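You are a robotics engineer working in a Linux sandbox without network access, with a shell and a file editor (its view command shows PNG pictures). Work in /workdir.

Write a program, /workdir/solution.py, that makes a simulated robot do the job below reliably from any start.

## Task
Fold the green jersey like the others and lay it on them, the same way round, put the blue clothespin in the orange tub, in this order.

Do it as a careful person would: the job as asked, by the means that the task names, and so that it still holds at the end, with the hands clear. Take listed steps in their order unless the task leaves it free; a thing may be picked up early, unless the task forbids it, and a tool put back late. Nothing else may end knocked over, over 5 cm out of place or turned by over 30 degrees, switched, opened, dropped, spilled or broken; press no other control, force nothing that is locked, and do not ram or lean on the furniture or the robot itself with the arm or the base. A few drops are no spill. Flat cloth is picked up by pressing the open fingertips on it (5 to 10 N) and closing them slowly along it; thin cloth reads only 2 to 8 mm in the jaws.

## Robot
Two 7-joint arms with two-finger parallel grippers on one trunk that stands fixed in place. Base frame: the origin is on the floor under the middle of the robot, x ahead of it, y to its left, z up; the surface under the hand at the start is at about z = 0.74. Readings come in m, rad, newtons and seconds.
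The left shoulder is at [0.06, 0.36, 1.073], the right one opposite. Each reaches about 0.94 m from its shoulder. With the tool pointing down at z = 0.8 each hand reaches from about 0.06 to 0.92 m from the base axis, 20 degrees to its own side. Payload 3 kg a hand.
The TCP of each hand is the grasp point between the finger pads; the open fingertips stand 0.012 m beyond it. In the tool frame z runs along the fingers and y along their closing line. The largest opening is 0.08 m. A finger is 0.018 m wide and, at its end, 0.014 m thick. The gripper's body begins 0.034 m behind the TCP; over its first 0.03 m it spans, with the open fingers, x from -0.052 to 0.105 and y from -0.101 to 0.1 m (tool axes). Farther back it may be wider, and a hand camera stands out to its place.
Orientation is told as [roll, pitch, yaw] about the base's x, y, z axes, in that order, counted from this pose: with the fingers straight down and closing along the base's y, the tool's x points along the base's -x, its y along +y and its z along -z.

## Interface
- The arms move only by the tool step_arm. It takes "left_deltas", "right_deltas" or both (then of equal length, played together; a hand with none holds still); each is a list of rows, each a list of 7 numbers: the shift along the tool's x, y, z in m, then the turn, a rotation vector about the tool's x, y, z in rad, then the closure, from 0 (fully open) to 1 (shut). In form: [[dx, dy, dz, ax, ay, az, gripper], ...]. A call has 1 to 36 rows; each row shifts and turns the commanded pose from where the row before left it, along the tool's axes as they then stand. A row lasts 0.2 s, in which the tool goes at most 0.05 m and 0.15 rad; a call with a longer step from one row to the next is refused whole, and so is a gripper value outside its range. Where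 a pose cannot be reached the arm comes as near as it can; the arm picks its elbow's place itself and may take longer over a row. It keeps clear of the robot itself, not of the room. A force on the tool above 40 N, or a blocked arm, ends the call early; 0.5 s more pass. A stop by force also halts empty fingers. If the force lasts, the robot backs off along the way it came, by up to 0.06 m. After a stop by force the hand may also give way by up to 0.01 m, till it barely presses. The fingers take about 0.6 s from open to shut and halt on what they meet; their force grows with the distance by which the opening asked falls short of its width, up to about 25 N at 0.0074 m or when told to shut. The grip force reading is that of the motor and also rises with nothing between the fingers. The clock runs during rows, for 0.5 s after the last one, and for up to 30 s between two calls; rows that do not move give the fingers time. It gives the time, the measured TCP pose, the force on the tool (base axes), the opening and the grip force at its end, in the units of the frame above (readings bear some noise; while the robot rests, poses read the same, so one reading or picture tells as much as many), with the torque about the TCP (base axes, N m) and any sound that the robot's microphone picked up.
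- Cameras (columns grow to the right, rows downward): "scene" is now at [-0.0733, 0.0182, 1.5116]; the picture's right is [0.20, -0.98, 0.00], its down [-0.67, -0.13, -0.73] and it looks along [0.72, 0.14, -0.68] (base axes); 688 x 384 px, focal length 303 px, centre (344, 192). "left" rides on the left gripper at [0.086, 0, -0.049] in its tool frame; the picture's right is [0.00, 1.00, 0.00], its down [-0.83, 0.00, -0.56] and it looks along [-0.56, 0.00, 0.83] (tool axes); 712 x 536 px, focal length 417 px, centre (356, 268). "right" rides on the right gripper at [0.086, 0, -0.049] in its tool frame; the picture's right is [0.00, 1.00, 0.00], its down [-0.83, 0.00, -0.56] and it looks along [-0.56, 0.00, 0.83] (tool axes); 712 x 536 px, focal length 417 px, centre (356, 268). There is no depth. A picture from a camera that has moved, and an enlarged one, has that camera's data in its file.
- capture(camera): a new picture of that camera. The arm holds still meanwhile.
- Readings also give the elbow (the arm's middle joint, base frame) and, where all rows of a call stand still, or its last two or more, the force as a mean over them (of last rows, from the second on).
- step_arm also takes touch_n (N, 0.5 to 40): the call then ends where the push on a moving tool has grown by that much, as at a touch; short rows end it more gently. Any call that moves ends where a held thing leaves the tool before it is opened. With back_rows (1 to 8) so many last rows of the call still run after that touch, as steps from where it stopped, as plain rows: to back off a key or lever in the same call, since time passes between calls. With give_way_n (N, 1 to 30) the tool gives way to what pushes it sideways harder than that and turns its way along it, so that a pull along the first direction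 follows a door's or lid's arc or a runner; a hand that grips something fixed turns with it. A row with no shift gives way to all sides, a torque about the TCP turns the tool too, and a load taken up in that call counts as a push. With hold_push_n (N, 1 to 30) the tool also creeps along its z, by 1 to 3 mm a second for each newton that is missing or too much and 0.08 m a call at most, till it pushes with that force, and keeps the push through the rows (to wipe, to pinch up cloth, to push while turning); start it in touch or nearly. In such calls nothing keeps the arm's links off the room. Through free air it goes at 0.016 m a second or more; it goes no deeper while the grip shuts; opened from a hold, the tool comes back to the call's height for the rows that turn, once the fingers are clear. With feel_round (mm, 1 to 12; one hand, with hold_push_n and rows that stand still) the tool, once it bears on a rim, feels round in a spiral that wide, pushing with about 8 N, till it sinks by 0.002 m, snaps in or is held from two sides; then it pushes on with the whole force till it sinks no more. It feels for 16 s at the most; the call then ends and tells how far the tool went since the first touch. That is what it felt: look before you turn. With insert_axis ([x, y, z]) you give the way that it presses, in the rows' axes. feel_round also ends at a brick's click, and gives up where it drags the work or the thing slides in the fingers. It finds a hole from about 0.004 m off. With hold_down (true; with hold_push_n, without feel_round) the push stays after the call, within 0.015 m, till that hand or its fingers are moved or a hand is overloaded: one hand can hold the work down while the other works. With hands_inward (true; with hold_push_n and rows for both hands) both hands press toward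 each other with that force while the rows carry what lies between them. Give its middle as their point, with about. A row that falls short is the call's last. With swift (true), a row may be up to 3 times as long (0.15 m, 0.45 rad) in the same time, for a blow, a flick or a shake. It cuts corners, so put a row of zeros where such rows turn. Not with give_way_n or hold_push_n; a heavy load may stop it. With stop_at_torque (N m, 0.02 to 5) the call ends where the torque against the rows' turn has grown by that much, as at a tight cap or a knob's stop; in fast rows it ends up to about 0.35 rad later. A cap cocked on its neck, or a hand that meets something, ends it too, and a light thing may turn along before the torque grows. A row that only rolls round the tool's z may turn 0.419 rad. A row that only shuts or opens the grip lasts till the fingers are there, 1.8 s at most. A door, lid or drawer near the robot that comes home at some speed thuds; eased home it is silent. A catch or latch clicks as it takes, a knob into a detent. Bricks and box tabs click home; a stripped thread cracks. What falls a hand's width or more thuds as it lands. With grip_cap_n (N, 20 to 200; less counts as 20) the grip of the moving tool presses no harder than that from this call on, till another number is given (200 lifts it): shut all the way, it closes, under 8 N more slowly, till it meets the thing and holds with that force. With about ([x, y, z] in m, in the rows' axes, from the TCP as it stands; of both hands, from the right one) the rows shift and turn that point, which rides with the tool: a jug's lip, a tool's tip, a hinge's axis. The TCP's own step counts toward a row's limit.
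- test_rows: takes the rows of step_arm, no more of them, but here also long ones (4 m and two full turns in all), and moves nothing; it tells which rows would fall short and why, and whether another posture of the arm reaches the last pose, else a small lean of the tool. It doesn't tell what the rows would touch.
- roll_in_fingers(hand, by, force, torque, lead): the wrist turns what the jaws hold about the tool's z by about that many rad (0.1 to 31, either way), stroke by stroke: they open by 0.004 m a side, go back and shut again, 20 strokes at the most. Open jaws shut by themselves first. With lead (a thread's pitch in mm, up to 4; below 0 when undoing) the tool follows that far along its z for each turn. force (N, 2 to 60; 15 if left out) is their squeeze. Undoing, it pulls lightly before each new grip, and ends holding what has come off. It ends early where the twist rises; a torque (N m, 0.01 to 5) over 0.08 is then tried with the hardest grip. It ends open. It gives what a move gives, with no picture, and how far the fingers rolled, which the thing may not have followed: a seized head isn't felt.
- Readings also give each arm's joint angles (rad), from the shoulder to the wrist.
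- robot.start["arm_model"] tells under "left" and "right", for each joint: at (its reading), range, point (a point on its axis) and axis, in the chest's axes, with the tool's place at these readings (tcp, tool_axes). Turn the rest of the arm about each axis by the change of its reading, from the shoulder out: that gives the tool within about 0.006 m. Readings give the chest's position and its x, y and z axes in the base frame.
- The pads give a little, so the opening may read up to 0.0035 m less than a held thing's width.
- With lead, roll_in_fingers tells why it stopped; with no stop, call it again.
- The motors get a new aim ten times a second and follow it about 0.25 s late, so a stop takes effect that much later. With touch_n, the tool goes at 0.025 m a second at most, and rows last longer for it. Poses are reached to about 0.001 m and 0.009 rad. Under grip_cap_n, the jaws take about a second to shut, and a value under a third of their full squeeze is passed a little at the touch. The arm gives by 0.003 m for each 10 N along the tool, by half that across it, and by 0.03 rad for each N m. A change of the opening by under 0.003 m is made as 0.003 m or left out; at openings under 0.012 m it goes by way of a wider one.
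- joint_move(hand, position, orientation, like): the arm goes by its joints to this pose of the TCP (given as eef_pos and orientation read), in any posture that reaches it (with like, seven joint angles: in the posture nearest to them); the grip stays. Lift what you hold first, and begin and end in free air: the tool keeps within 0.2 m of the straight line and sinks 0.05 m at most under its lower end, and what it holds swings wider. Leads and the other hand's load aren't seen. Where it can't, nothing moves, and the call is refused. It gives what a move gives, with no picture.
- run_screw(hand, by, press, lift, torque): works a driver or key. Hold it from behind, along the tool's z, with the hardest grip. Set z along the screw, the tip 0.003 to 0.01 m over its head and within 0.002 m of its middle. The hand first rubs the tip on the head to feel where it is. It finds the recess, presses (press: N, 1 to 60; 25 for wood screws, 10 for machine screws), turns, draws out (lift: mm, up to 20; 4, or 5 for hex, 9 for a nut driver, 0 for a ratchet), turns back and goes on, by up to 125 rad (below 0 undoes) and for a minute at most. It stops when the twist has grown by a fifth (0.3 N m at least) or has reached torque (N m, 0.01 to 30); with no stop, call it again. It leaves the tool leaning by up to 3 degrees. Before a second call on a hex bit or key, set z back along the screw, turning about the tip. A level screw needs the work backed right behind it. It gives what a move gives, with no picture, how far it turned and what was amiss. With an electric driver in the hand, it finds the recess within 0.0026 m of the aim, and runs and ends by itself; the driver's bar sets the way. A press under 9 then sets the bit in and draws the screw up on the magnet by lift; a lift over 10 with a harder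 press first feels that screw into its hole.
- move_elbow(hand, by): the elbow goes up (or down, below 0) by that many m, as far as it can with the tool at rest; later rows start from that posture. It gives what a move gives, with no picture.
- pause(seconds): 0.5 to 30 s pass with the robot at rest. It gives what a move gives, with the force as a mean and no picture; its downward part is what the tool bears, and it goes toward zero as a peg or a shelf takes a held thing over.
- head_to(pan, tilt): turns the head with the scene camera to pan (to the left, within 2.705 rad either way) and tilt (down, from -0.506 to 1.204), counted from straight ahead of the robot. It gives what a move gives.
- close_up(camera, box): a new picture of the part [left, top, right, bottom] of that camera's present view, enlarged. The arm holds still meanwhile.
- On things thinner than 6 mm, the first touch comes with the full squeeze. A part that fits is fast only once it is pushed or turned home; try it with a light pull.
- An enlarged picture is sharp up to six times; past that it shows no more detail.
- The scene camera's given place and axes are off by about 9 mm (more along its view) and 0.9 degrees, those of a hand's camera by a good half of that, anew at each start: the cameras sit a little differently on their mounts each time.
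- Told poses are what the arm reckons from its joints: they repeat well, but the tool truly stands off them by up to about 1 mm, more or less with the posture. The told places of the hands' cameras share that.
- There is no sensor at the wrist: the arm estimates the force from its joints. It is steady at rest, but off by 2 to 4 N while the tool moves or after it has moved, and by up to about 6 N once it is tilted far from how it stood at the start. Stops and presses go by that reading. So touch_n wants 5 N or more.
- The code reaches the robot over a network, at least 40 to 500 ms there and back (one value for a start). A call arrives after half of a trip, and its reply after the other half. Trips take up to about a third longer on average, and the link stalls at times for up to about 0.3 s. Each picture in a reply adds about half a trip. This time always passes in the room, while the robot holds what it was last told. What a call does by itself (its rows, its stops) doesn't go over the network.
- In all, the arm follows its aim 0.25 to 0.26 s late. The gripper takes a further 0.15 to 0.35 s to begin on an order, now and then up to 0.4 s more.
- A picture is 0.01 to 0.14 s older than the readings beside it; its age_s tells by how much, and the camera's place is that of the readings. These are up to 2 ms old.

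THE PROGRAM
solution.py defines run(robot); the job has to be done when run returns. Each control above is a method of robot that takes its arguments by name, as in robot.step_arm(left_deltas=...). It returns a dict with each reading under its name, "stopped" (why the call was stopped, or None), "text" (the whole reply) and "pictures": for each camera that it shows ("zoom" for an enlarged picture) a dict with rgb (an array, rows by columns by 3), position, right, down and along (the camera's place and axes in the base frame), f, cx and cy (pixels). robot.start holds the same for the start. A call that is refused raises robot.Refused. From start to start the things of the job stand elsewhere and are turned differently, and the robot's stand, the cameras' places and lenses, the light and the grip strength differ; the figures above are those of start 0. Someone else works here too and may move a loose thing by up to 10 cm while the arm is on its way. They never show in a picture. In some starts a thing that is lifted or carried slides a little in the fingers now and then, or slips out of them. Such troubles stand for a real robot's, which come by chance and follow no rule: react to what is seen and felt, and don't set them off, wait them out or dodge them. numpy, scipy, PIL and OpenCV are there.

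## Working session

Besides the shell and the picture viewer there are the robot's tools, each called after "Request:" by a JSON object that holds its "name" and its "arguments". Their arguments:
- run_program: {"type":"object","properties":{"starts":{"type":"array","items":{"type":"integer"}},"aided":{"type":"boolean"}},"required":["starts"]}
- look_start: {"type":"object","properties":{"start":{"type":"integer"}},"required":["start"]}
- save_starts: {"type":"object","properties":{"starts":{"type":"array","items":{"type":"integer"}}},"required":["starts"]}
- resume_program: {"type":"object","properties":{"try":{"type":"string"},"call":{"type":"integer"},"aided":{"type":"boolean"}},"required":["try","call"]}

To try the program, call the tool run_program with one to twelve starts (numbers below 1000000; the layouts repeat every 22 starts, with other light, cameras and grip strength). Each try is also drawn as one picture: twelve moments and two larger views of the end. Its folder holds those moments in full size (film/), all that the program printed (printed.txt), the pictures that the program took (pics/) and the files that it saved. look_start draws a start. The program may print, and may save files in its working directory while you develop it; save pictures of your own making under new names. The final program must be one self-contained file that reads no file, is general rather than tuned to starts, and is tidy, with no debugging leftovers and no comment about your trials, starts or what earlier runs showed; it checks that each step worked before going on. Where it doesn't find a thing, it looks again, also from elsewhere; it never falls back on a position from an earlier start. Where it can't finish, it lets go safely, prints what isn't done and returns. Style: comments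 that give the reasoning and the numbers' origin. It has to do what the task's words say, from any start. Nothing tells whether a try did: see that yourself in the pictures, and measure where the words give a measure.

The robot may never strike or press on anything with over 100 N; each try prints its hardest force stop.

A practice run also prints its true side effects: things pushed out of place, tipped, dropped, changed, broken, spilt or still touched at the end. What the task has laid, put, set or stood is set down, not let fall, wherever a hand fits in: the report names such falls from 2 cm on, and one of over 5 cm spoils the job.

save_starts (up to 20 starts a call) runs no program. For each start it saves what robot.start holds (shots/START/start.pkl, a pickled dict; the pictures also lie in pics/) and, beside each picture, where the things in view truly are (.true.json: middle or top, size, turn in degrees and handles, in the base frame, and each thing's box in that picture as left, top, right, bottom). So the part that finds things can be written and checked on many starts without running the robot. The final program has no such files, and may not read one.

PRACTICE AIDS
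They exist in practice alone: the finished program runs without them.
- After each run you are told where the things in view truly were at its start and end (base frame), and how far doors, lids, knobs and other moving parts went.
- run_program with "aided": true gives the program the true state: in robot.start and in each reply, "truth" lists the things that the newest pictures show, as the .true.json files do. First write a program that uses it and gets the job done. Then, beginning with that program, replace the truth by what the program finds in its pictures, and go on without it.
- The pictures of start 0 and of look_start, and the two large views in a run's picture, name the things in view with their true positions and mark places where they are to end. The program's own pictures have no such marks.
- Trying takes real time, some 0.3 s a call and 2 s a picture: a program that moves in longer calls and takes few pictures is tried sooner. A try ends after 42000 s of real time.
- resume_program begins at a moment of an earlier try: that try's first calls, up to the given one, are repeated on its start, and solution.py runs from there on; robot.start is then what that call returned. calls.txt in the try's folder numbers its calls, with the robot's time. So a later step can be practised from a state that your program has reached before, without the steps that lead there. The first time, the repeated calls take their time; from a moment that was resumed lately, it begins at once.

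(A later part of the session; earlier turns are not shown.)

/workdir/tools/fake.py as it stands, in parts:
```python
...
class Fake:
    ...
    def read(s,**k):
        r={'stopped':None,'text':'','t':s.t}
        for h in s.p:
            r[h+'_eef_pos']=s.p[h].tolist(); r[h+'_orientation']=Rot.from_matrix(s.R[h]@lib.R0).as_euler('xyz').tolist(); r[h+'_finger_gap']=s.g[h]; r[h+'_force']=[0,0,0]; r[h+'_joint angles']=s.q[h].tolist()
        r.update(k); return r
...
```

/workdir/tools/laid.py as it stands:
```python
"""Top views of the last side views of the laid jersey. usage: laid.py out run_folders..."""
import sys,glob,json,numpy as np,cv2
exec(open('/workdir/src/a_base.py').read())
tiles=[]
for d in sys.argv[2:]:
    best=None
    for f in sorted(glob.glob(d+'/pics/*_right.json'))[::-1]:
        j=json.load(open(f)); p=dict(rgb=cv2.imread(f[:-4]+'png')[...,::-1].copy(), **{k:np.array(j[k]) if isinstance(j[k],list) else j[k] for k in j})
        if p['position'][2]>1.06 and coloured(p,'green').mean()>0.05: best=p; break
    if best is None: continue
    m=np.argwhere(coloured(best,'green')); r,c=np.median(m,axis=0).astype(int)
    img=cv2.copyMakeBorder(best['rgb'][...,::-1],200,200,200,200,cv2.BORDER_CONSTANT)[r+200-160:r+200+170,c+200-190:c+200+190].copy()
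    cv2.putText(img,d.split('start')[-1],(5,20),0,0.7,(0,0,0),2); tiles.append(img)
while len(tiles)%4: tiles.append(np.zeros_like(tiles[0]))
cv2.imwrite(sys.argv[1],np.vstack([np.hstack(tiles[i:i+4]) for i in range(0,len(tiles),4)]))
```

Request:
{"name": "run_program", "arguments": {"starts": [441,442,443,445,446,448,450,452,455,456,457,459]}}

```text
start 441: the program ran to its end; ended at 353 s after 176 calls; force stops 0; side effects: none; picture: runs/036_start441/film.png
truly, at the start (base frame, m): green soccer jersey middle [0.737, 0.064, 0.766], its own corners (two of the hem, then the upper outer ends) [[0.693, 0.024, 0.746], [0.702, 0.076, 0.742], [0.757, 0.036, 0.741], [0.686, 0.201, 0.747]], the middle of its top edge [0.761, 0.114, 0.742], 20% lying open; blue clothespin middle [0.79, 0.365, 0.748], turned -59.0 degrees; pin tub top [0.652, 0.37, 0.744], turned -77.0 degrees; orange tub middle [0.652, 0.37, 0.76], turned -77.0 degrees; yellow clothespin middle [0.674, 0.375, 0.752], turned -81.0 degrees; folded red soccer jersey middle [0.697, -0.253, 0.771], turned -92.0 degrees; folded blue soccer jersey middle [0.706, -0.263, 0.75], turned -95.0 degrees
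truly, at the end (base frame, m): green soccer jersey middle [0.692, -0.249, 0.793], its own corners (two of the hem, then the upper outer ends) [[0.811, -0.206, 0.785], [0.806, -0.289, 0.786], [0.687, -0.263, 0.786], [0.673, -0.143, 0.787]], the middle of its top edge [0.809, -0.246, 0.782], 27% lying open; blue clothespin middle [0.643, 0.372, 0.752], turned -76.0 degrees; pin tub top [0.652, 0.375, 0.744], turned -77.0 degrees; orange tub middle [0.652, 0.375, 0.76], turned -77.0 degrees; yellow clothespin middle [0.678, 0.392, 0.752], turned -74.0 degrees

start 442: the program ran to its end; ended at 332 s after 170 calls; force stops 0; side effects: none; picture: runs/036_start442/film.png
truly, at the start (base frame, m): green soccer jersey middle [0.737, -0.136, 0.766], its own corners (two of the hem, then the upper outer ends) [[0.693, -0.176, 0.746], [0.702, -0.124, 0.742], [0.757, -0.164, 0.741], [0.686, 0.001, 0.747]], the middle of its top edge [0.761, -0.086, 0.742], 20% lying open; blue clothespin middle [0.818, 0.231, 0.748], turned -79.0 degrees; pin tub top [0.678, 0.254, 0.744], turned -80.0 degrees; orange tub middle [0.678, 0.254, 0.76], turned -80.0 degrees; yellow clothespin middle [0.7, 0.258, 0.752], turned -84.0 degrees
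truly, at the end (base frame, m): green soccer jersey middle [0.781, -0.418, 0.794], its own corners (two of the hem, then the upper outer ends) [[0.893, -0.425, 0.784], [0.861, -0.481, 0.785], [0.802, -0.421, 0.786], [0.778, -0.448, 0.795]], the middle of its top edge [0.883, -0.462, 0.78], 27% lying open; blue clothespin middle [0.664, 0.261, 0.752], turned -79.0 degrees; pin tub top [0.674, 0.261, 0.744], turned -79.0 degrees

start 443: the program ran to its end; ended at 79 s after 42 calls; force stops 0; side effects: none; picture: runs/036_start443/film.png
truly, at the start (base frame, m): green soccer jersey middle [0.737, -0.136, 0.766], its own corners (two of the hem, then the upper outer ends) [[0.693, -0.176, 0.746], [0.702, -0.124, 0.742], [0.757, -0.164, 0.741], [0.686, 0.001, 0.747]], the middle of its top edge [0.761, -0.086, 0.742], 20% lying open; blue clothespin middle [0.836, 0.167, 0.748], turned -96.0 degrees; pin tub top [0.653, 0.225, 0.744], turned -94.0 degrees; orange tub middle [0.653, 0.225, 0.76], turned -94.0 degrees; yellow clothespin middle [0.676, 0.223, 0.752], turned -98.0 degrees
truly, at the end (base frame, m): green soccer jersey middle [0.737, -0.136, 0.766], its own corners (two of the hem, then the upper outer ends) [[0.693, -0.176, 0.746], [0.702, -0.124, 0.742], [0.757, -0.164, 0.741], [0.686, 0.001, 0.747]], the middle of its top edge [0.761, -0.086, 0.742], 20% lying open; blue clothespin middle [0.836, 0.167, 0.748], turned -96.0 degrees; pin tub top [0.66, 0.225, 0.744], turned -93.0 degrees
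Not done: make room (there is no room to put the blue clothespin aside).
Not done: the jersey, and the clothespin, which comes after it.

start 445: the program ran to its end; ended at 339 s after 169 calls; force stops 0; side effects: none; picture: runs/036_start445/film.png
truly, at the start (base frame, m): green soccer jersey middle [0.737, -0.136, 0.766], its own corners (two of the hem, then the upper outer ends) [[0.693, -0.176, 0.746], [0.702, -0.124, 0.742], [0.757, -0.164, 0.741], [0.686, 0.001, 0.747]], the middle of its top edge [0.761, -0.086, 0.742], 20% lying open; blue clothespin middle [0.736, 0.189, 0.748], turned -74.0 degrees; pin tub top [0.627, 0.229, 0.744], turned -83.0 degrees; orange tub middle [0.627, 0.229, 0.76], turned -83.0 degrees; yellow clothespin middle [0.65, 0.231, 0.752], turned -87.0 degrees; folded red soccer jersey middle [0.715, -0.478, 0.771], turned -60.0 degrees; folded blue soccer jersey middle [0.727, -0.479, 0.75], turned -63.0 degrees
truly, at the end (base frame, m): green soccer jersey middle [0.718, -0.488, 0.793], its own corners (two of the hem, then the upper outer ends) [[0.789, -0.377, 0.787], [0.833, -0.453, 0.787], [0.761, -0.532, 0.791], [0.756, -0.504, 0.801]], the middle of its top edge [0.813, -0.426, 0.788], 27% lying open; blue clothespin middle [0.623, 0.227, 0.752], turned -83.0 degrees; pin tub top [0.632, 0.229, 0.744], turned -82.0 degrees; folded red soccer jersey middle [0.715, -0.479, 0.771], turned -57.0 degrees

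start 446: the program ran to its end; ended at 351 s after 169 calls; force stops 0; side effects: none; picture: runs/036_start446/film.png
truly, at the start (base frame, m): green soccer jersey middle [0.737, -0.236, 0.766], its own corners (two of the hem, then the upper outer ends) [[0.693, -0.276, 0.746], [0.702, -0.224, 0.742], [0.757, -0.264, 0.741], [0.686, -0.099, 0.747]], the middle of its top edge [0.761, -0.186, 0.742], 20% lying open; blue clothespin middle [0.803, 0.177, 0.748], turned -107.0 degrees; pin tub top [0.603, 0.146, 0.744], turned -65.0 degrees; orange tub middle [0.603, 0.146, 0.76], turned -65.0 degrees; yellow clothespin middle [0.624, 0.155, 0.752], turned -69.0 degrees
truly, at the end (base frame, m): green soccer jersey middle [0.74, -0.527, 0.793], its own corners (two of the hem, then the upper outer ends) [[0.867, -0.506, 0.791], [0.846, -0.59, 0.785], [0.703, -0.611, 0.791], [0.761, -0.559, 0.802]], the middle of its top edge [0.853, -0.55, 0.787], 27% lying open; blue clothespin middle [0.591, 0.147, 0.752], turned 116.0 degrees; pin tub top [0.598, 0.152, 0.744], turned -64.0 degrees

start 448: the program ran to its end; ended at 333 s after 179 calls; force stops 0; side effects: none; picture: runs/036_start448/film.png
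truly, at the start (base frame, m): green soccer jersey middle [0.737, -0.236, 0.766], its own corners (two of the hem, then the upper outer ends) [[0.693, -0.276, 0.746], [0.702, -0.224, 0.742], [0.757, -0.264, 0.741], [0.686, -0.099, 0.747]], the middle of its top edge [0.761, -0.186, 0.742], 20% lying open; blue clothespin middle [0.744, 0.025, 0.748], turned -84.0 degrees; pin tub top [0.683, 0.16, 0.744], turned -59.0 degrees; orange tub middle [0.683, 0.16, 0.76], turned -59.0 degrees; yellow clothespin middle [0.702, 0.171, 0.752], turned -63.0 degrees
truly, at the end (base frame, m): green soccer jersey middle [0.746, -0.641, 0.793], its own corners (two of the hem, then the upper outer ends) [[0.846, -0.556, 0.783], [0.869, -0.623, 0.791], [0.782, -0.693, 0.79], [0.766, -0.667, 0.8]], the middle of its top edge [0.846, -0.599, 0.786], 27% lying open; blue clothespin middle [0.673, 0.158, 0.752], turned -59.0 degrees; pin tub top [0.681, 0.164, 0.744], turned -58.0 degrees

start 450: the program ran to its end; ended at 1149 s after 471 calls; force stops 0; side effects: none; picture: runs/036_start450/film.png
truly, at the start (base frame, m): green soccer jersey middle [0.737, -0.236, 0.766], its own corners (two of the hem, then the upper outer ends) [[0.693, -0.276, 0.746], [0.702, -0.224, 0.742], [0.757, -0.264, 0.741], [0.686, -0.099, 0.747]], the middle of its top edge [0.761, -0.186, 0.742], 20% lying open; blue clothespin middle [0.802, 0.174, 0.748], turned -86.0 degrees; pin tub top [0.663, 0.102, 0.744], turned -93.0 degrees; orange tub middle [0.663, 0.102, 0.76], turned -93.0 degrees; yellow clothespin middle [0.686, 0.101, 0.752], turned -97.0 degrees
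truly, at the end (base frame, m): green soccer jersey middle [0.793, -0.656, 0.792], its own corners (two of the hem, then the upper outer ends) [[0.86, -0.556, 0.785], [0.904, -0.644, 0.793], [0.823, -0.69, 0.786], [0.848, -0.668, 0.799]], the middle of its top edge [0.906, -0.606, 0.783], 29% lying open; blue clothespin middle [0.65, 0.102, 0.752], turned -93.0 degrees; pin tub top [0.66, 0.103, 0.744], turned -92.0 degrees
Attempt 1 at the fold: a part of the jersey sticks out.
Attempt 2 at the fold: the left hand fell short of its aim.

start 452: the program ran to its end; ended at 362 s after 172 calls; force stops 0; side effects: none; picture: runs/036_start452/film.png
truly, at the start (base frame, m): green soccer jersey middle [0.737, -0.236, 0.766], its own corners (two of the hem, then the upper outer ends) [[0.693, -0.276, 0.746], [0.702, -0.224, 0.742], [0.757, -0.264, 0.741], [0.686, -0.099, 0.747]], the middle of its top edge [0.761, -0.186, 0.742], 20% lying open; blue clothespin middle [0.757, 0.04, 0.748], turned -59.0 degrees; pin tub top [0.632, 0.192, 0.744], turned -92.0 degrees; orange tub middle [0.632, 0.192, 0.76], turned -92.0 degrees; yellow clothespin middle [0.655, 0.191, 0.752], turned -96.0 degrees
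truly, at the end (base frame, m): green soccer jersey middle [0.78, -0.655, 0.792], its own corners (two of the hem, then the upper outer ends) [[0.897, -0.611, 0.795], [0.892, -0.702, 0.787], [0.792, -0.636, 0.786], [0.78, -0.687, 0.791]], the middle of its top edge [0.896, -0.647, 0.785], 28% lying open; blue clothespin middle [0.617, 0.196, 0.752], turned -90.0 degrees; pin tub top [0.628, 0.199, 0.744], turned -90.0 degrees

start 455: the program ran to its end; ended at 355 s after 169 calls; force stops 0; side effects: none; picture: runs/036_start455/film.png
truly, at the start (base frame, m): green soccer jersey middle [0.737, -0.236, 0.766], its own corners (two of the hem, then the upper outer ends) [[0.693, -0.276, 0.746], [0.702, -0.224, 0.742], [0.757, -0.264, 0.741], [0.686, -0.099, 0.747]], the middle of its top edge [0.761, -0.186, 0.742], 20% lying open; blue clothespin middle [0.772, 0.109, 0.748], turned -61.0 degrees; pin tub top [0.66, 0.076, 0.744], turned -85.0 degrees; orange tub middle [0.66, 0.076, 0.76], turned -85.0 degrees; yellow clothespin middle [0.682, 0.078, 0.752], turned -89.0 degrees
truly, at the end (base frame, m): green soccer jersey middle [0.727, -0.604, 0.793], its own corners (two of the hem, then the upper outer ends) [[0.818, -0.517, 0.788], [0.855, -0.597, 0.788], [0.737, -0.619, 0.786], [0.73, -0.6, 0.786]], the middle of its top edge [0.824, -0.558, 0.786], 27% lying open; blue clothespin middle [0.656, 0.065, 0.752], turned -84.0 degrees; pin tub top [0.667, 0.071, 0.744], turned -83.0 degrees

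start 456: the program ran to its end; ended at 353 s after 169 calls; force stops 0; side effects: none; picture: runs/036_start456/film.png
truly, at the start (base frame, m): green soccer jersey middle [0.737, -0.136, 0.766], its own corners (two of the hem, then the upper outer ends) [[0.693, -0.176, 0.746], [0.702, -0.124, 0.742], [0.757, -0.164, 0.741], [0.686, 0.001, 0.747]], the middle of its top edge [0.761, -0.086, 0.742], 20% lying open; blue clothespin middle [0.808, 0.142, 0.748], turned -93.0 degrees; pin tub top [0.624, 0.17, 0.744], turned -124.0 degrees; orange tub middle [0.624, 0.17, 0.76], turned -124.0 degrees; yellow clothespin middle [0.643, 0.157, 0.752], turned -128.0 degrees; folded red soccer jersey middle [0.75, -0.483, 0.771], turned -106.0 degrees; folded blue soccer jersey middle [0.757, -0.495, 0.75], turned -109.0 degrees
truly, at the end (base frame, m): green soccer jersey middle [0.76, -0.495, 0.794], its own corners (two of the hem, then the upper outer ends) [[0.875, -0.5, 0.784], [0.853, -0.552, 0.796], [0.78, -0.487, 0.786], [0.765, -0.551, 0.795]], the middle of its top edge [0.863, -0.518, 0.79], 26% lying open; blue clothespin middle [0.613, 0.174, 0.752], turned -124.0 degrees; pin tub top [0.622, 0.166, 0.744], turned -124.0 degrees

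start 457: the program ran to its end; ended at 341 s after 185 calls; force stops 0; side effects: none; picture: runs/036_start457/film.png
truly, at the start (base frame, m): green soccer jersey middle [0.737, -0.036, 0.766], its own corners (two of the hem, then the upper outer ends) [[0.693, -0.076, 0.746], [0.702, -0.024, 0.742], [0.757, -0.064, 0.741], [0.686, 0.101, 0.747]], the middle of its top edge [0.761, 0.014, 0.742], 20% lying open; blue clothespin middle [0.729, 0.319, 0.748], turned -85.0 degrees; pin tub top [0.607, 0.344, 0.744], turned -116.0 degrees; orange tub middle [0.607, 0.344, 0.76], turned -116.0 degrees; yellow clothespin middle [0.627, 0.334, 0.752], turned -120.0 degrees
truly, at the end (base frame, m): green soccer jersey middle [0.753, -0.325, 0.793], its own corners (two of the hem, then the upper outer ends) [[0.875, -0.341, 0.782], [0.834, -0.417, 0.79], [0.733, -0.363, 0.79], [0.75, -0.378, 0.795]], the middle of its top edge [0.858, -0.375, 0.783], 28% lying open; blue clothespin middle [0.596, 0.346, 0.752], turned -116.0 degrees; pin tub top [0.605, 0.337, 0.744], turned -116.0 degrees; orange tub middle [0.605, 0.337, 0.76], turned -116.0 degrees; yellow clothespin middle [0.631, 0.325, 0.752], turned -119.0 degrees

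start 459: the program ran to its end; ended at 338 s after 169 calls; force stops 0; side effects: none; picture: runs/036_start459/film.png
truly, at the start (base frame, m): green soccer jersey middle [0.737, -0.036, 0.766], its own corners (two of the hem, then the upper outer ends) [[0.693, -0.076, 0.746], [0.702, -0.024, 0.742], [0.757, -0.064, 0.741], [0.686, 0.101, 0.747]], the middle of its top edge [0.761, 0.014, 0.742], 20% lying open; blue clothespin middle [0.73, 0.297, 0.748], turned -71.0 degrees; pin tub top [0.608, 0.3, 0.744], turned -112.0 degrees; orange tub middle [0.608, 0.3, 0.76], turned -112.0 degrees; yellow clothespin middle [0.629, 0.291, 0.752], turned -116.0 degrees
truly, at the end (base frame, m): green soccer jersey middle [0.749, -0.393, 0.793], its own corners (two of the hem, then the upper outer ends) [[0.84, -0.306, 0.797], [0.88, -0.392, 0.792], [0.76, -0.429, 0.787], [0.719, -0.32, 0.79]], the middle of its top edge [0.848, -0.347, 0.797], 28% lying open; blue clothespin middle [0.604, 0.307, 0.752], turned 69.0 degrees; pin tub top [0.613, 0.301, 0.744], turned -111.0 degrees; orange tub middle [0.613, 0.301, 0.76], turned -111.0 degrees; yellow clothespin middle [0.648, 0.294, 0.752], turned -109.0 degrees; folded red soccer jersey middle [0.752, -0.387, 0.771], turned -69.0 degrees
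```

```bash
cd /workdir; for d in runs/036_*; do echo "$d: $(cat $d/printed.txt | cut -c1-160)"; done
```

```text
runs/036_start441: 
runs/036_start442: 
runs/036_start443: Not done: make room (there is no room to put the blue clothespin aside).
Not done: the jersey, and the clothespin, which comes after it.
runs/036_start445: 
runs/036_start446: 
runs/036_start448: 
runs/036_start450: Attempt 1 at the fold: a part of the jersey sticks out.
Attempt 2 at the fold: the left hand fell short of its aim.
runs/036_start452: 
runs/036_start455: 
runs/036_start456: 
runs/036_start457: 
runs/036_start459: 
```

```bash
cd /workdir; md5sum solution.py src_036/solution.py runs/036_start441/solution.py; python3 tools/laid.py /tmp/m4.png runs/036_start{441,442,445,446,448,450,452,455,456,457,459}
```

```text
d580ebe4e27700852b4f365aff2a7598  solution.py
d580ebe4e27700852b4f365aff2a7598  src_036/solution.py
d580ebe4e27700852b4f365aff2a7598  runs/036_start441/solution.py
```

View /tmp/m4.png

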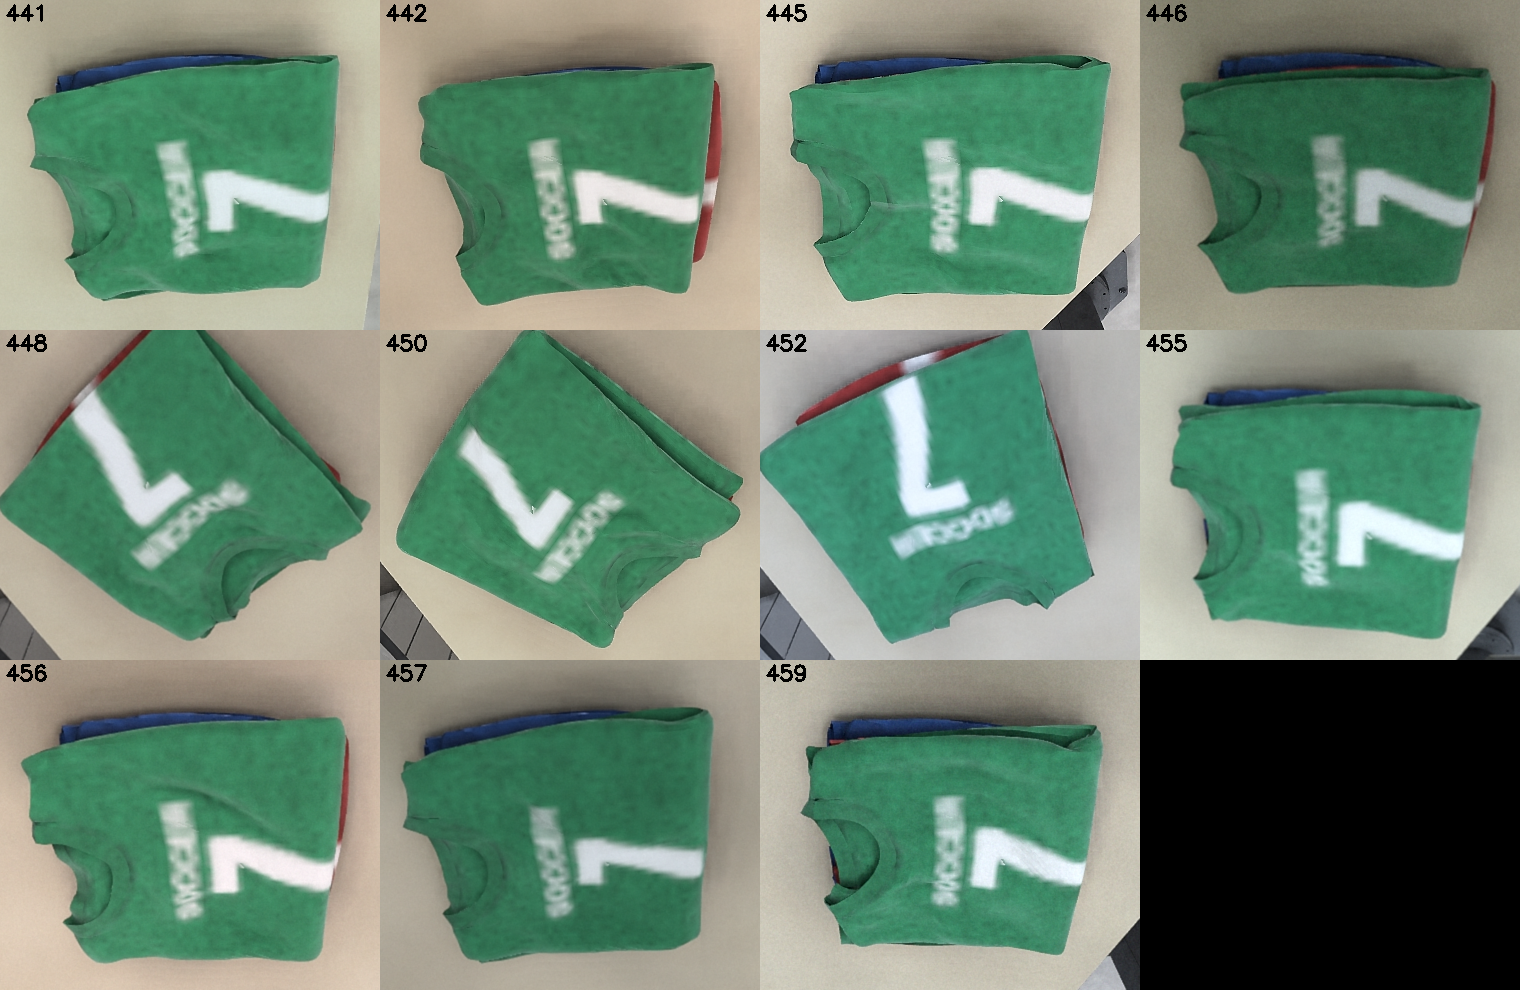

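```bash
cd /workdir; md5sum solution.py src_036/* 2>/dev/null; wc -l solution.py; python3 -c "import ast;ast.parse(open('solution.py').read());print('parses')"; grep -n -i -E "open\(|pickle|truth|imwrite|\.save\(|start [0-9]|trial|debug|TODO" solution.py | head
```

```text
d580ebe4e27700852b4f365aff2a7598  solution.py
d2a2aa885b3a956dbb89c7079815e206  src_036/a_base.py
b07c6c3fcbe85f63eb4f3f49386698e8  src_036/b_job.py
d580ebe4e27700852b4f365aff2a7598  src_036/solution.py
1670 solution.py
parses
```

```bash
cd /workdir; grep -n "def parking" -A75 solution.py; ls -d tries/* runs/* 2>/dev/null | tail -15
```

```text
885:    def parking(self, kind):
886-        """A hand and a near place for a thing that is off the folding ground and off the way to
887-        the pile; None if it lies clear already."""
888-        thing = self.seen[kind]
889-        reach = np.ptp(thing.corners(), axis=0) / 2
890-        way = cKDTree(polyline([(self.front + 0.2, self.hem), self.pile.origin]))
891-
892-        def room(spots):
893-            along = spots[:, 1] - self.hem
894-            beside = np.maximum(-0.1 - along, along - FLAT_LENGTH - 0.04)
895-            return np.min([beside, way.query(spots)[0] - 0.18, self.heap.clearance(spots) - 0.1],
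896-                          axis=0) - reach[1]
897-
898-        if room(thing.origin[None])[0] > 0.03:
899-            return None
900-        spots = np.mgrid[self.front + reach[0] + 0.025:0.86:0.02,
901-                         self.ends[0] + 0.045:self.ends[1] - 0.045:0.005].reshape(2, -1).T
902-        free = room(spots) > 0
903-        for other, seen in self.seen.items():
904-            if other is not kind:       # with room for the open fingers beside either
905-                free &= seen.clearance(spots) > kind.size[0] / 2 + 0.04
906-        cost = distance(spots, thing.origin) - 3 * np.minimum(room(spots), 0.06)
907-        if kind is TUB:                 # at the front, to leave the pin a place behind it
908-            cost += 2 * spots[:, 0]
909-        for spot in spots[free][np.argsort(cost[free])]:
910-            for hand in sorted(HANDS, key=lambda hand: distance(spot, SHOULDER[hand][:2])):
911-                grip = distance(spot, SHOULDER[hand][:2]) < 0.78 and self.grip_on(kind, thing, hand)
912-                if grip and in_reach(hand, grip[0] + [*(spot - thing.origin), 0], grip[1]):
913-                    return hand, spot
914-        raise Setback(f'there is no room to put {kind.name} aside')
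915-
916-    def clear_table(self):
917-        """The jersey needs more room than there is between the pile and the tub."""
918-        for kind in (TUB, PIN):
919-            plan = self.parking(kind)
920-            if plan:
921-                self.inspect(kind, plan[0])
922-                plan = self.parking(kind)
923-            if plan:
924-                if kind is TUB:
925-                    self.tub_home = plan[0], self.seen[TUB].origin
926-                self.carry(kind, *plan)
927-        self.arms.rest()
928-        for hand in HANDS:      # cloth wants the full grip again
929-            self.arms.move({hand: [To(self.arms.at(hand) + [0, 0, 0.005])]}, grip_cap_n=200)
930-
931-    def return_tub(self):
932-        if self.tub_home:
933-            if self.heap:
934-                self.locate_heap()
935-                require(self.heap.clearance(self.tub_home[1]) > 0.07, 'the jersey lies there')
936-            self.carry(TUB, *self.tub_home)
937-            self.tub_home = None
938-
939-    def pin_into_tub(self):
940-        hand = self.hand_for(Frame((self.seen[TUB].origin + self.seen[PIN].origin) / 2, 0))
941-        for _ in range(3):
942-            # The pin goes lengthwise into the half of the tub that the other pin leaves free.
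943-            picture = self.inspect(TUB, hand)
944-            tub = self.seen[TUB]
945-            if self.pin_is_in(picture):
946-                return
947-            yellow = tub.local(places(footprint(picture, 'yellow', PIN_TOP)))
948-            yellow = yellow[np.all(abs(yellow) < np.array(TUB_SIZE[::-1]) / 2 - TUB_WALL, axis=1)]
949-            spot = tub.world([-0.011 * np.sign(yellow[:, 0].mean()) if len(yellow) else 0, 0])
950-            at = self.take(PIN, hand)
951-            pose = posture(wrap(tub.yaw, bearing(hand, spot), 180))
952-            over, floor = TUB_TOP + 0.035, PIN.grip_z + 0.004
953-            try:
954-                self.arms.move({hand: [To([*at[:2], over], rows=2), To([*spot, over], pose, rows=6),
955-                                       To([*spot, TUB_TOP + 0.022], rows=2)]})
956-                self.arms.move({hand: [To([*spot, floor], rows=8)]}, touch_n=5)
957-                if self.arms.at(hand)[2] > floor + 0.016:
958-                    raise Setback('the pin came down on the rim')
959-                self.arms.release([hand], self.arms.gap(hand) + 0.008)
960-            except Setback:
runs/035_start35
runs/035_start57
runs/035_start79
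runs/036_start441
runs/036_start442
runs/036_start443
runs/036_start445
runs/036_start446
runs/036_start448
runs/036_start450
runs/036_start452
runs/036_start455
runs/036_start456
runs/036_start457
runs/036_start459
```

```bash
cd /workdir; ls runs/036_start450 runs/036_start450/film; ls runs/036_start450/pics | tail -12; for s in 441 442 443 445 446 448 450 452 455 456 457 459; do echo "== $s"; tail -n 6 runs/036_start$s/printed.txt; done; cat tools/laid.py
```

```text
runs/036_start450:
calls.txt
film
film.png
pics
printed.txt
solution.py

runs/036_start450/film:
00_0s.png
01_79s.png
02_130s.png
03_285s.png
04_456s.png
05_563s.png
06_625s.png
07_711s.png
08_753s.png
09_845s.png
10_990s.png
11_1149s.png
491_right.json
491_right.png
495_left.json
495_left.png
504_left.json
504_left.png
506_left.json
506_left.png
508_left.json
508_left.png
516_left.json
516_left.png
== 441
== 442
== 443
Not done: make room (there is no room to put the blue clothespin aside).
Not done: the jersey, and the clothespin, which comes after it.
== 445
== 446
== 448
== 450
Attempt 1 at the fold: a part of the jersey sticks out.
Attempt 2 at the fold: the left hand fell short of its aim.
== 452
== 455
== 456
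== 457
== 459
"""Top views of the last side views of the laid jersey. usage: laid.py out run_folders..."""
import sys,glob,json,numpy as np,cv2
exec(open('/workdir/src/a_base.py').read())
tiles=[]
for d in sys.argv[2:]:
    best=None
    for f in sorted(glob.glob(d+'/pics/*_right.json'))[::-1]:
        j=json.load(open(f)); p=dict(rgb=cv2.imread(f[:-4]+'png')[...,::-1].copy(), **{k:np.array(j[k]) if isinstance(j[k],list) else j[k] for k in j})
        if p['position'][2]>1.06 and coloured(p,'green').mean()>0.05: best=p; break
    if best is None: continue
    m=np.argwhere(coloured(best,'green')); r,c=np.median(m,axis=0).astype(int)
    img=cv2.copyMakeBorder(best['rgb'][...,::-1],200,200,200,200,cv2.BORDER_CONSTANT)[r+200-160:r+200+170,c+200-190:c+200+190].copy()
    cv2.putText(img,d.split('start')[-1],(5,20),0,0.7,(0,0,0),2); tiles.append(img)
while len(tiles)%4: tiles.append(np.zeros_like(tiles[0]))
cv2.imwrite(sys.argv[1],np.vstack([np.hstack(tiles[i:i+4]) for i in range(0,len(tiles),4)]))
```

```bash
cd /workdir; cat runs/036_start443/calls.txt | cut -c1-160 | tail -40; ls runs/036_start443/pics; ls runs | grep 036
```

```text
3 3.8 s close_up
4 5.3 s head_to
5 5.6 s close_up
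6 9.2 s step_arm
7 9.4 s capture
8 11.1 s step_arm
9 11.3 s capture
10 14.7 s step_arm
11 17.9 s step_arm
12 18.1 s capture
13 19.3 s step_arm
14 19.6 s capture
15 20.7 s step_arm
16 20.9 s capture
17 22.6 s step_arm
18 24.9 s step_arm
19 28.1 s step_arm
20 31.1 s step_arm
21 32.6 s step_arm
22 34.4 s step_arm
23 39.5 s step_arm
24 39.8 s capture
25 43.3 s step_arm
26 45.1 s step_arm
27 48.2 s step_arm
28 49.8 s joint_move
29 51.1 s head_to
30 51.3 s close_up
31 54.5 s step_arm
32 54.7 s capture
33 56.7 s step_arm
34 59.1 s step_arm
35 62.2 s step_arm
36 65.1 s step_arm
37 66.7 s step_arm
38 68.5 s step_arm
39 73.6 s step_arm
40 73.8 s capture
41 77.5 s step_arm
42 79.3 s joint_move
000_left.json
000_left.png
000_right.json
000_right.png
000_scene.json
000_scene.png
003_zoom.json
003_zoom.png
006_zoom.json
006_zoom.png
008_right.json
008_right.png
011_right.json
011_right.png
015_left.json
015_left.png
017_left.json
017_left.png
019_left.json
019_left.png
030_left.json
030_left.png
038_zoom.json
038_zoom.png
040_left.json
040_left.png
052_left.json
052_left.png
036_start441
036_start442
036_start443
036_start445
036_start446
036_start448
036_start450
036_start452
036_start455
036_start456
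036_start457
036_start459
```

View /workdir/runs/036_start450/film.png

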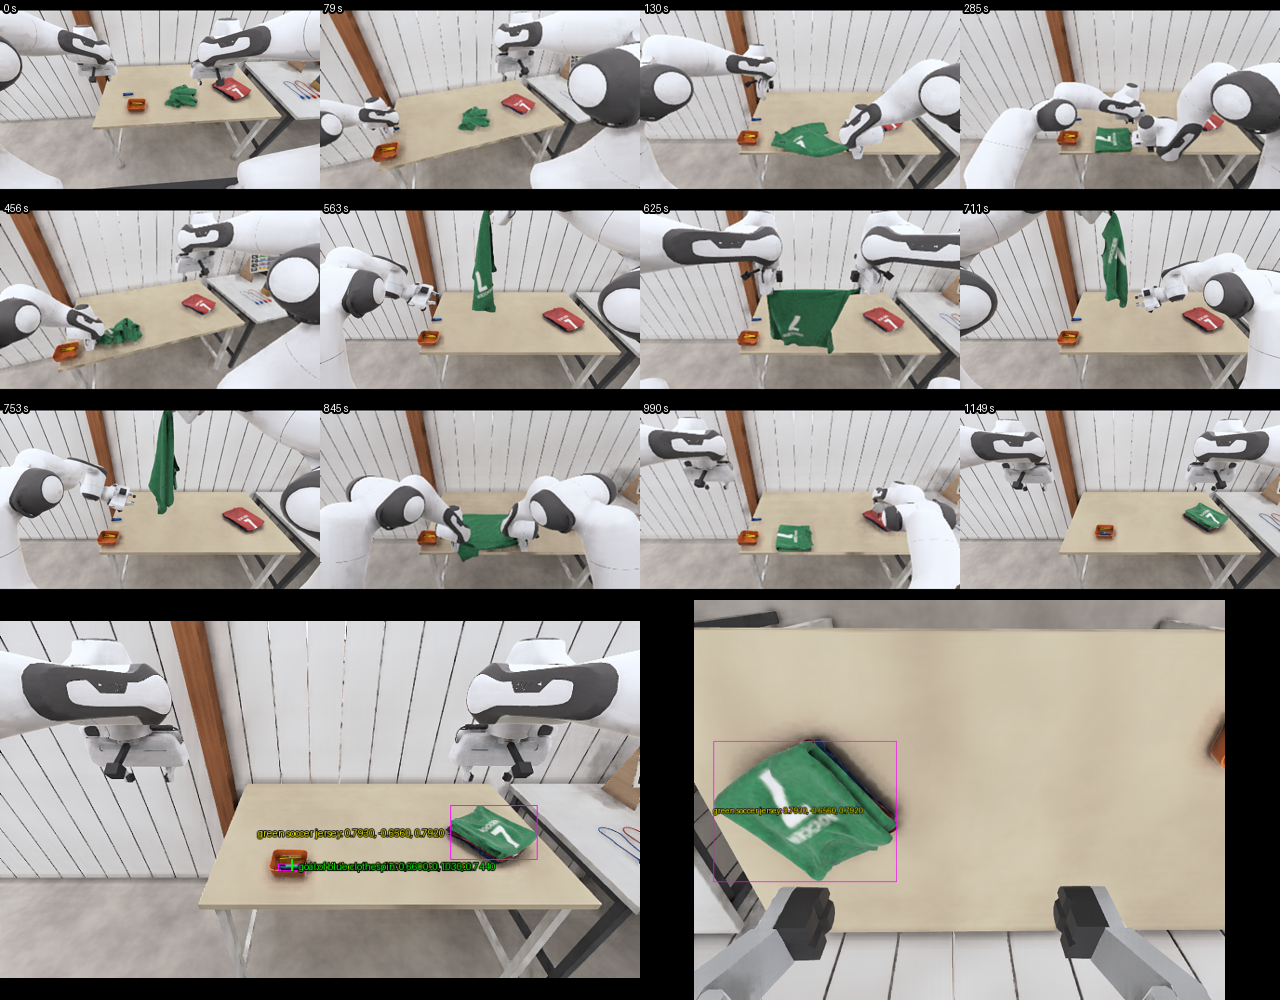

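View /workdir/runs/036_start443/film.png

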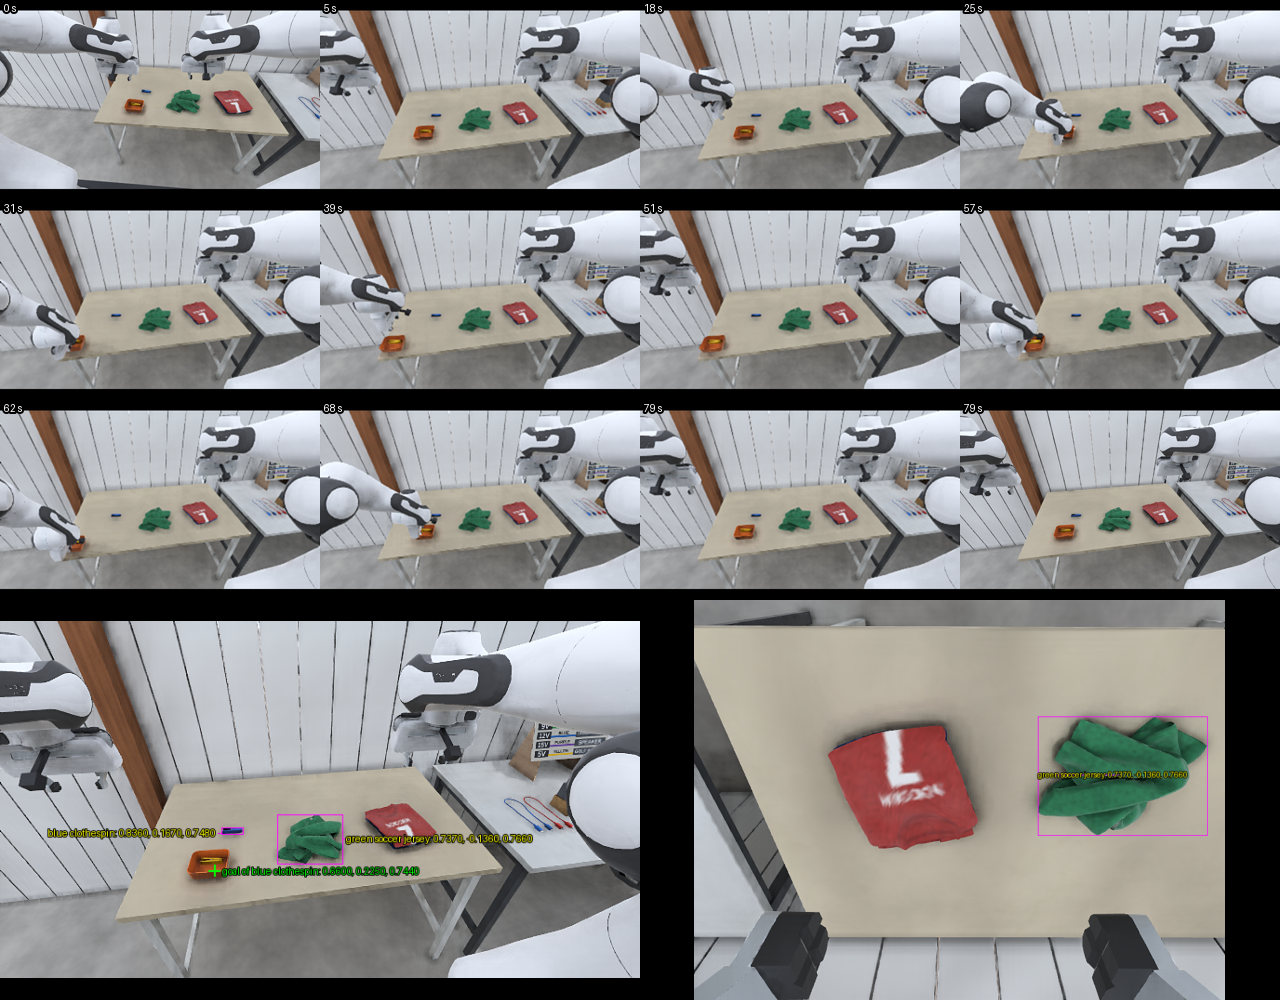

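```bash
cd /workdir; sed -n 1,140p solution.py; grep -n "def " solution.py | sed -n 1,200p
```

```text
"""Fold the green jersey, lay it on the pile, then put the blue clothespin in the orange tub.

The jersey is hung up by a tip, spread by two corners and laid flat across the table, collar to
the left. Both sides are folded onto its back and the collar is folded down to the hem. A bundle
that hangs from one hand falls into pleats, and only the right hand reaches the pile; so the pile
is slid to where both hands can lay the bundle on it, and then slid back. Tub and clothespin are
set aside while they are in the way. Every step is planned from a new picture and checked by the
next one; a fold that is not neat is opened and done again.

Lengths are in m and angles in degrees, in the base frame.
"""
from collections import namedtuple
from contextlib import suppress
from itertools import permutations, zip_longest

import cv2
import numpy as np
from scipy.optimize import least_squares
from scipy.spatial import cKDTree
from scipy.spatial.transform import Rotation

HANDS = ('left', 'right')
SIDE = {'left': 1, 'right': -1}

# From the robot's description.
TABLE = 0.74
SHOULDER = {hand: np.array([0.06, 0.36 * SIDE[hand], 1.073]) for hand in HANDS}
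DOWN = np.diag([-1.0, 1.0, -1.0])       # the tool's axes at orientation zero
OPEN = 0.08
ROW_SHIFT, ROW_TURN, MOST_ROWS = 0.048, 0.145, 36
ELBOW_UP = [0, -0.2, 0, 2.0, 0, 1.3, 0]  # joint angles of either arm, reaching straight ahead
ELBOW_OUT, ELBOW_IN = 0.5, -0.5         # angles of the right arm's third joint, in rad

# Measured on the things themselves.
PILE_TOP = TABLE + 0.041
HEAP_TOP = TABLE + 0.08
THICKEST = 0.013                        # jaws that are wider apart have not shut on cloth
TUB_SIZE, TUB_TOP, TUB_WALL = (0.125, 0.100), TABLE + 0.04, 0.007
PIN_SIZE, PIN_TOP = (0.076, 0.018), TABLE + 0.016
# One half of the flat jersey's outline, as (across, from the hem up).
HEM_CORNER, ARMPIT = (0.172, 0.0), (0.178, 0.27)
CUFF_LOW, CUFF_TOP = (0.222, 0.262), (0.277, 0.343)
SEAM, COLLAR, NECK = (0.16, 0.433), (0.06, 0.478), (0.0, 0.46)
SHOULDER_HOLD = (0.172, 0.424)          # where the line of the side seam meets the shoulder


class Setback(Exception):
    """A step did not give what it should."""


class FellShort(Setback):
    """An arm could not follow its way."""


def require(condition, complaint, kind=Setback):
    if not condition:
        raise kind(complaint)


# ---------------------------------------------------------------------------- plane geometry

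def heading(degrees):
    return np.array([np.cos(np.radians(degrees)), np.sin(np.radians(degrees))])


def angle(vector):
    return np.degrees(np.arctan2(vector[1], vector[0]))


def wrap(degrees, middle=0.0, period=360.0):
    return (degrees - middle + period / 2) % period - period / 2 + middle


def distance(a, b):
    return np.linalg.norm(np.subtract(a, b), axis=-1)


def polyline(corners, spacing=0.004):
    corners = np.asarray(corners, float)
    return np.concatenate([np.linspace(a, b, int(distance(a, b) / spacing) + 2)
                           for a, b in zip(corners, corners[1:])])


def mirrored(point):
    return -point[0], point[1]


class Frame:
    """Axes on the table: v runs along the heading yaw, u to the right of it."""

    def __init__(self, origin, yaw, size=None):
        self.origin, self.yaw, self.size = np.array(origin, float), float(yaw), size
        self.axes = np.array([heading(yaw - 90), heading(yaw)])

    def world(self, uv):
        return self.origin + np.asarray(uv, float) @ self.axes

    def local(self, xy):
        return (np.asarray(xy, float) - self.origin) @ self.axes.T

    def corners(self):
        return self.world(np.array([[-1, -1], [1, -1], [1, 1], [-1, 1]]) * self.size / 2)

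    def is_near(self, other, shift, turn):
        return (distance(self.origin, other.origin) < shift
                and abs(wrap(self.yaw - other.yaw)) < turn)

    def clearance(self, xy):
        """How far points lie outside the rectangle of this size about the origin."""
        return np.linalg.norm(np.maximum(abs(self.local(xy)) - self.size / 2, 0), axis=-1)


def rectangle(points):
    """The smallest rectangle round the points, with v along its longer sides."""
    middle, (a, b), yaw = cv2.minAreaRect(np.float32(points) * 1000)
    return Frame(np.array(middle) / 1000, yaw if a > b else yaw + 90, np.sort([a, b]) / 1000)


# ---------------------------------------------------------------------------- the arms

def posture(yaw, tilt=0.0, toward=None):
    """The tool turned by yaw about the vertical, then leaning by tilt toward a heading.

    The jaws close square to the heading yaw. The camera rides behind the fingers and looks
    forward along that heading.
    """
    return np.r_[yaw, tilt * heading(yaw if toward is None else toward)]


def lean(pose):
    return Rotation.from_rotvec(np.radians([pose[2], -pose[1], 0.0]))


def tool_axes(pose):
    return (lean(pose) * Rotation.from_euler('z', pose[0], degrees=True)).as_matrix() @ DOWN


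def bearing(hand, at):
    return angle(np.subtract(at[:2], SHOULDER[hand][:2]))

55:def require(condition, complaint, kind=Setback):
62:def heading(degrees):
66:def angle(vector):
70:def wrap(degrees, middle=0.0, period=360.0):
74:def distance(a, b):
78:def polyline(corners, spacing=0.004):
84:def mirrored(point):
91:    def __init__(self, origin, yaw, size=None):
95:    def world(self, uv):
98:    def local(self, xy):
101:    def corners(self):
104:    def is_near(self, other, shift, turn):
108:    def clearance(self, xy):
113:def rectangle(points):
121:def posture(yaw, tilt=0.0, toward=None):
130:def lean(pose):
134:def tool_axes(pose):
138:def bearing(hand, at):
142:def middle_yaw(hand, at):
147:def within_turn(hand, at, yaw):
152:def in_reach(hand, at, pose):
160:def reaching(hand, at, yaw, tilt=0.0):
166:def gripping(hand, at, yaw, slack=0.0, upright=15):
188:def tip_depth(pose):
194:def body_depth(pose):
206:    def __init__(self, robot):
213:    def at(self, hand):
216:    def gap(self, hand):
219:    def holds(self, hand):
223:    def pose(self, hand):
232:    def rows(self, ways):
259:    def move(self, ways, **options):
288:    def pinch(self, spots, middle=None, opening=0.04, least=0.0026, thick=0.0, above=0.06):
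319:    def release(self, hands, opening=0.03, onward=(0, 0), above=0.06, pose=None):
326:    def part(self):
333:    def press(self, hand, force):
346:    def wipe(self, strokes, gap, pose=None):
354:    def picture(self, camera, box=None):
361:    def look(self, hand, xy, yaw, height=0.31):
374:    def travel(self, ways):
382:    def rest(self, hands=HANDS):
388:        def away(hand):
391:        def go(group):
405:    def by_joints(self, hand, at, orientation, like):
410:    def set_elbow(self, third):
428:def coloured(picture, colour):
436:def intrinsics(picture):
443:def pixel(picture, point):
448:def sight(picture, pixels, axis, level):
455:def corrected(picture, error):
463:def camera_errors(views, front):
471:    def errors(x):
474:    def drawn(x):
478:    def misses(x, pairs):
498:def redraw(picture, image, z):
509:def footprint(picture, colour, *heights):
516:def places(mask):
520:def cells(xy):
524:def outlines(mask):
533:def area(outline):
537:def enclosed(outline):
543:def lettering(mask, outline):
549:def collar_way(mask, folded):
561:def hull(outline):
566:def find_pile(picture):
579:def find_thing(picture, colour, size, top, near, within, avoid=None):
592:def table_edge(picture, start, axis, way):
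613:def match(shape, outline, guesses, front):
618:    def misses(x):
634:def by_sleeve(outline, front):
646:def crossings(uv, axis, level):
653:def edge_line(uv, side, low, high):
661:def collar_offset(uv, u):
669:def squared(outline, yaw):
704:    def __init__(self, robot):
721:    def scene(self, box):
727:    def overview(self, pan):
731:    def views(self):
741:    def search(self, find, name, first=None):
750:    def finder(self, kind, near, within):
754:    def locate_heap(self):
755:        def find(picture):
760:    def side_view(self, folded):
765:    def locate_pile(self):
777:    def survey(self):
810:    def grip_on(kind, thing, hand):
822:    def hand_for(self, thing):
825:    def inspect(self, kind, hand):
840:    def take(self, kind, hand):
856:    def carry(self, kind, hand, goal):
885:    def parking(self, kind):
892:        def room(spots):
916:    def clear_table(self):
931:    def return_tub(self):
939:    def pin_into_tub(self):
967:    def pin_is_in(self, picture):
972:    def let_go(self):
992:    def cloth(self, pictures, z=TABLE + 0.005):
1004:    def pictures_from(self, x, y, apart, yaws):
1012:    def from_above(self, x, z=TABLE + 0.005):
1015:    def align_cameras(self):
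1023:    def take_tip(self):
1053:    def lowest_corner(self, upper, lower):
1058:        def lowest(picture, axis, level):
1081:    def catch_corner(self, upper, lower):
1114:    def take_diagonal(self, trusted):
1134:    def sweep(self, ys, yaws, path):
1144:    def lay_away(self, ys, yaws, far):
1152:    def lay_diagonal(self, length):
1171:    def show_shoulder(self):
1185:    def spread(self):
1200:    def hold_up(self, yaws, spot):
1211:    def flat_jersey(self):
1242:    def turn_over(self, jersey, uv, u, far):
1257:    def fold_far_side(self):
1266:    def folded_length(self, outline, sides):
1279:    def fold_near_side(self):
1320:    def strip(self):
1329:    def take_shoulders(self, strip, uv):
1359:    def fold_in_half(self):
1364:        def through(path, aside=0.0):
1396:    def leave(self, bundle, left_yaw):
1410:    def hem_under_hands(self, strip, expected):
1422:    def folded(self, guess, z):
1427:    def check_fold(self, bundle, outline):
1435:    def insist(self, condition, complaint):
1442:    def drag_pile(self, goal, top):
1471:    def fetch_pile(self, bundle):
1484:    def return_pile(self):
1506:    def take_bundle(self, bundle, uv):
1531:    def lay_on_pile(self, bundle, outline):
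1540:        def through(path):
1573:    def check_on_pile(self):
1583:    def take_collar(self):
1595:    def lay_aside(self):
1618:    def fold_and_lay(self):
1650:def run(robot):
1653:    def done(name, step):
```

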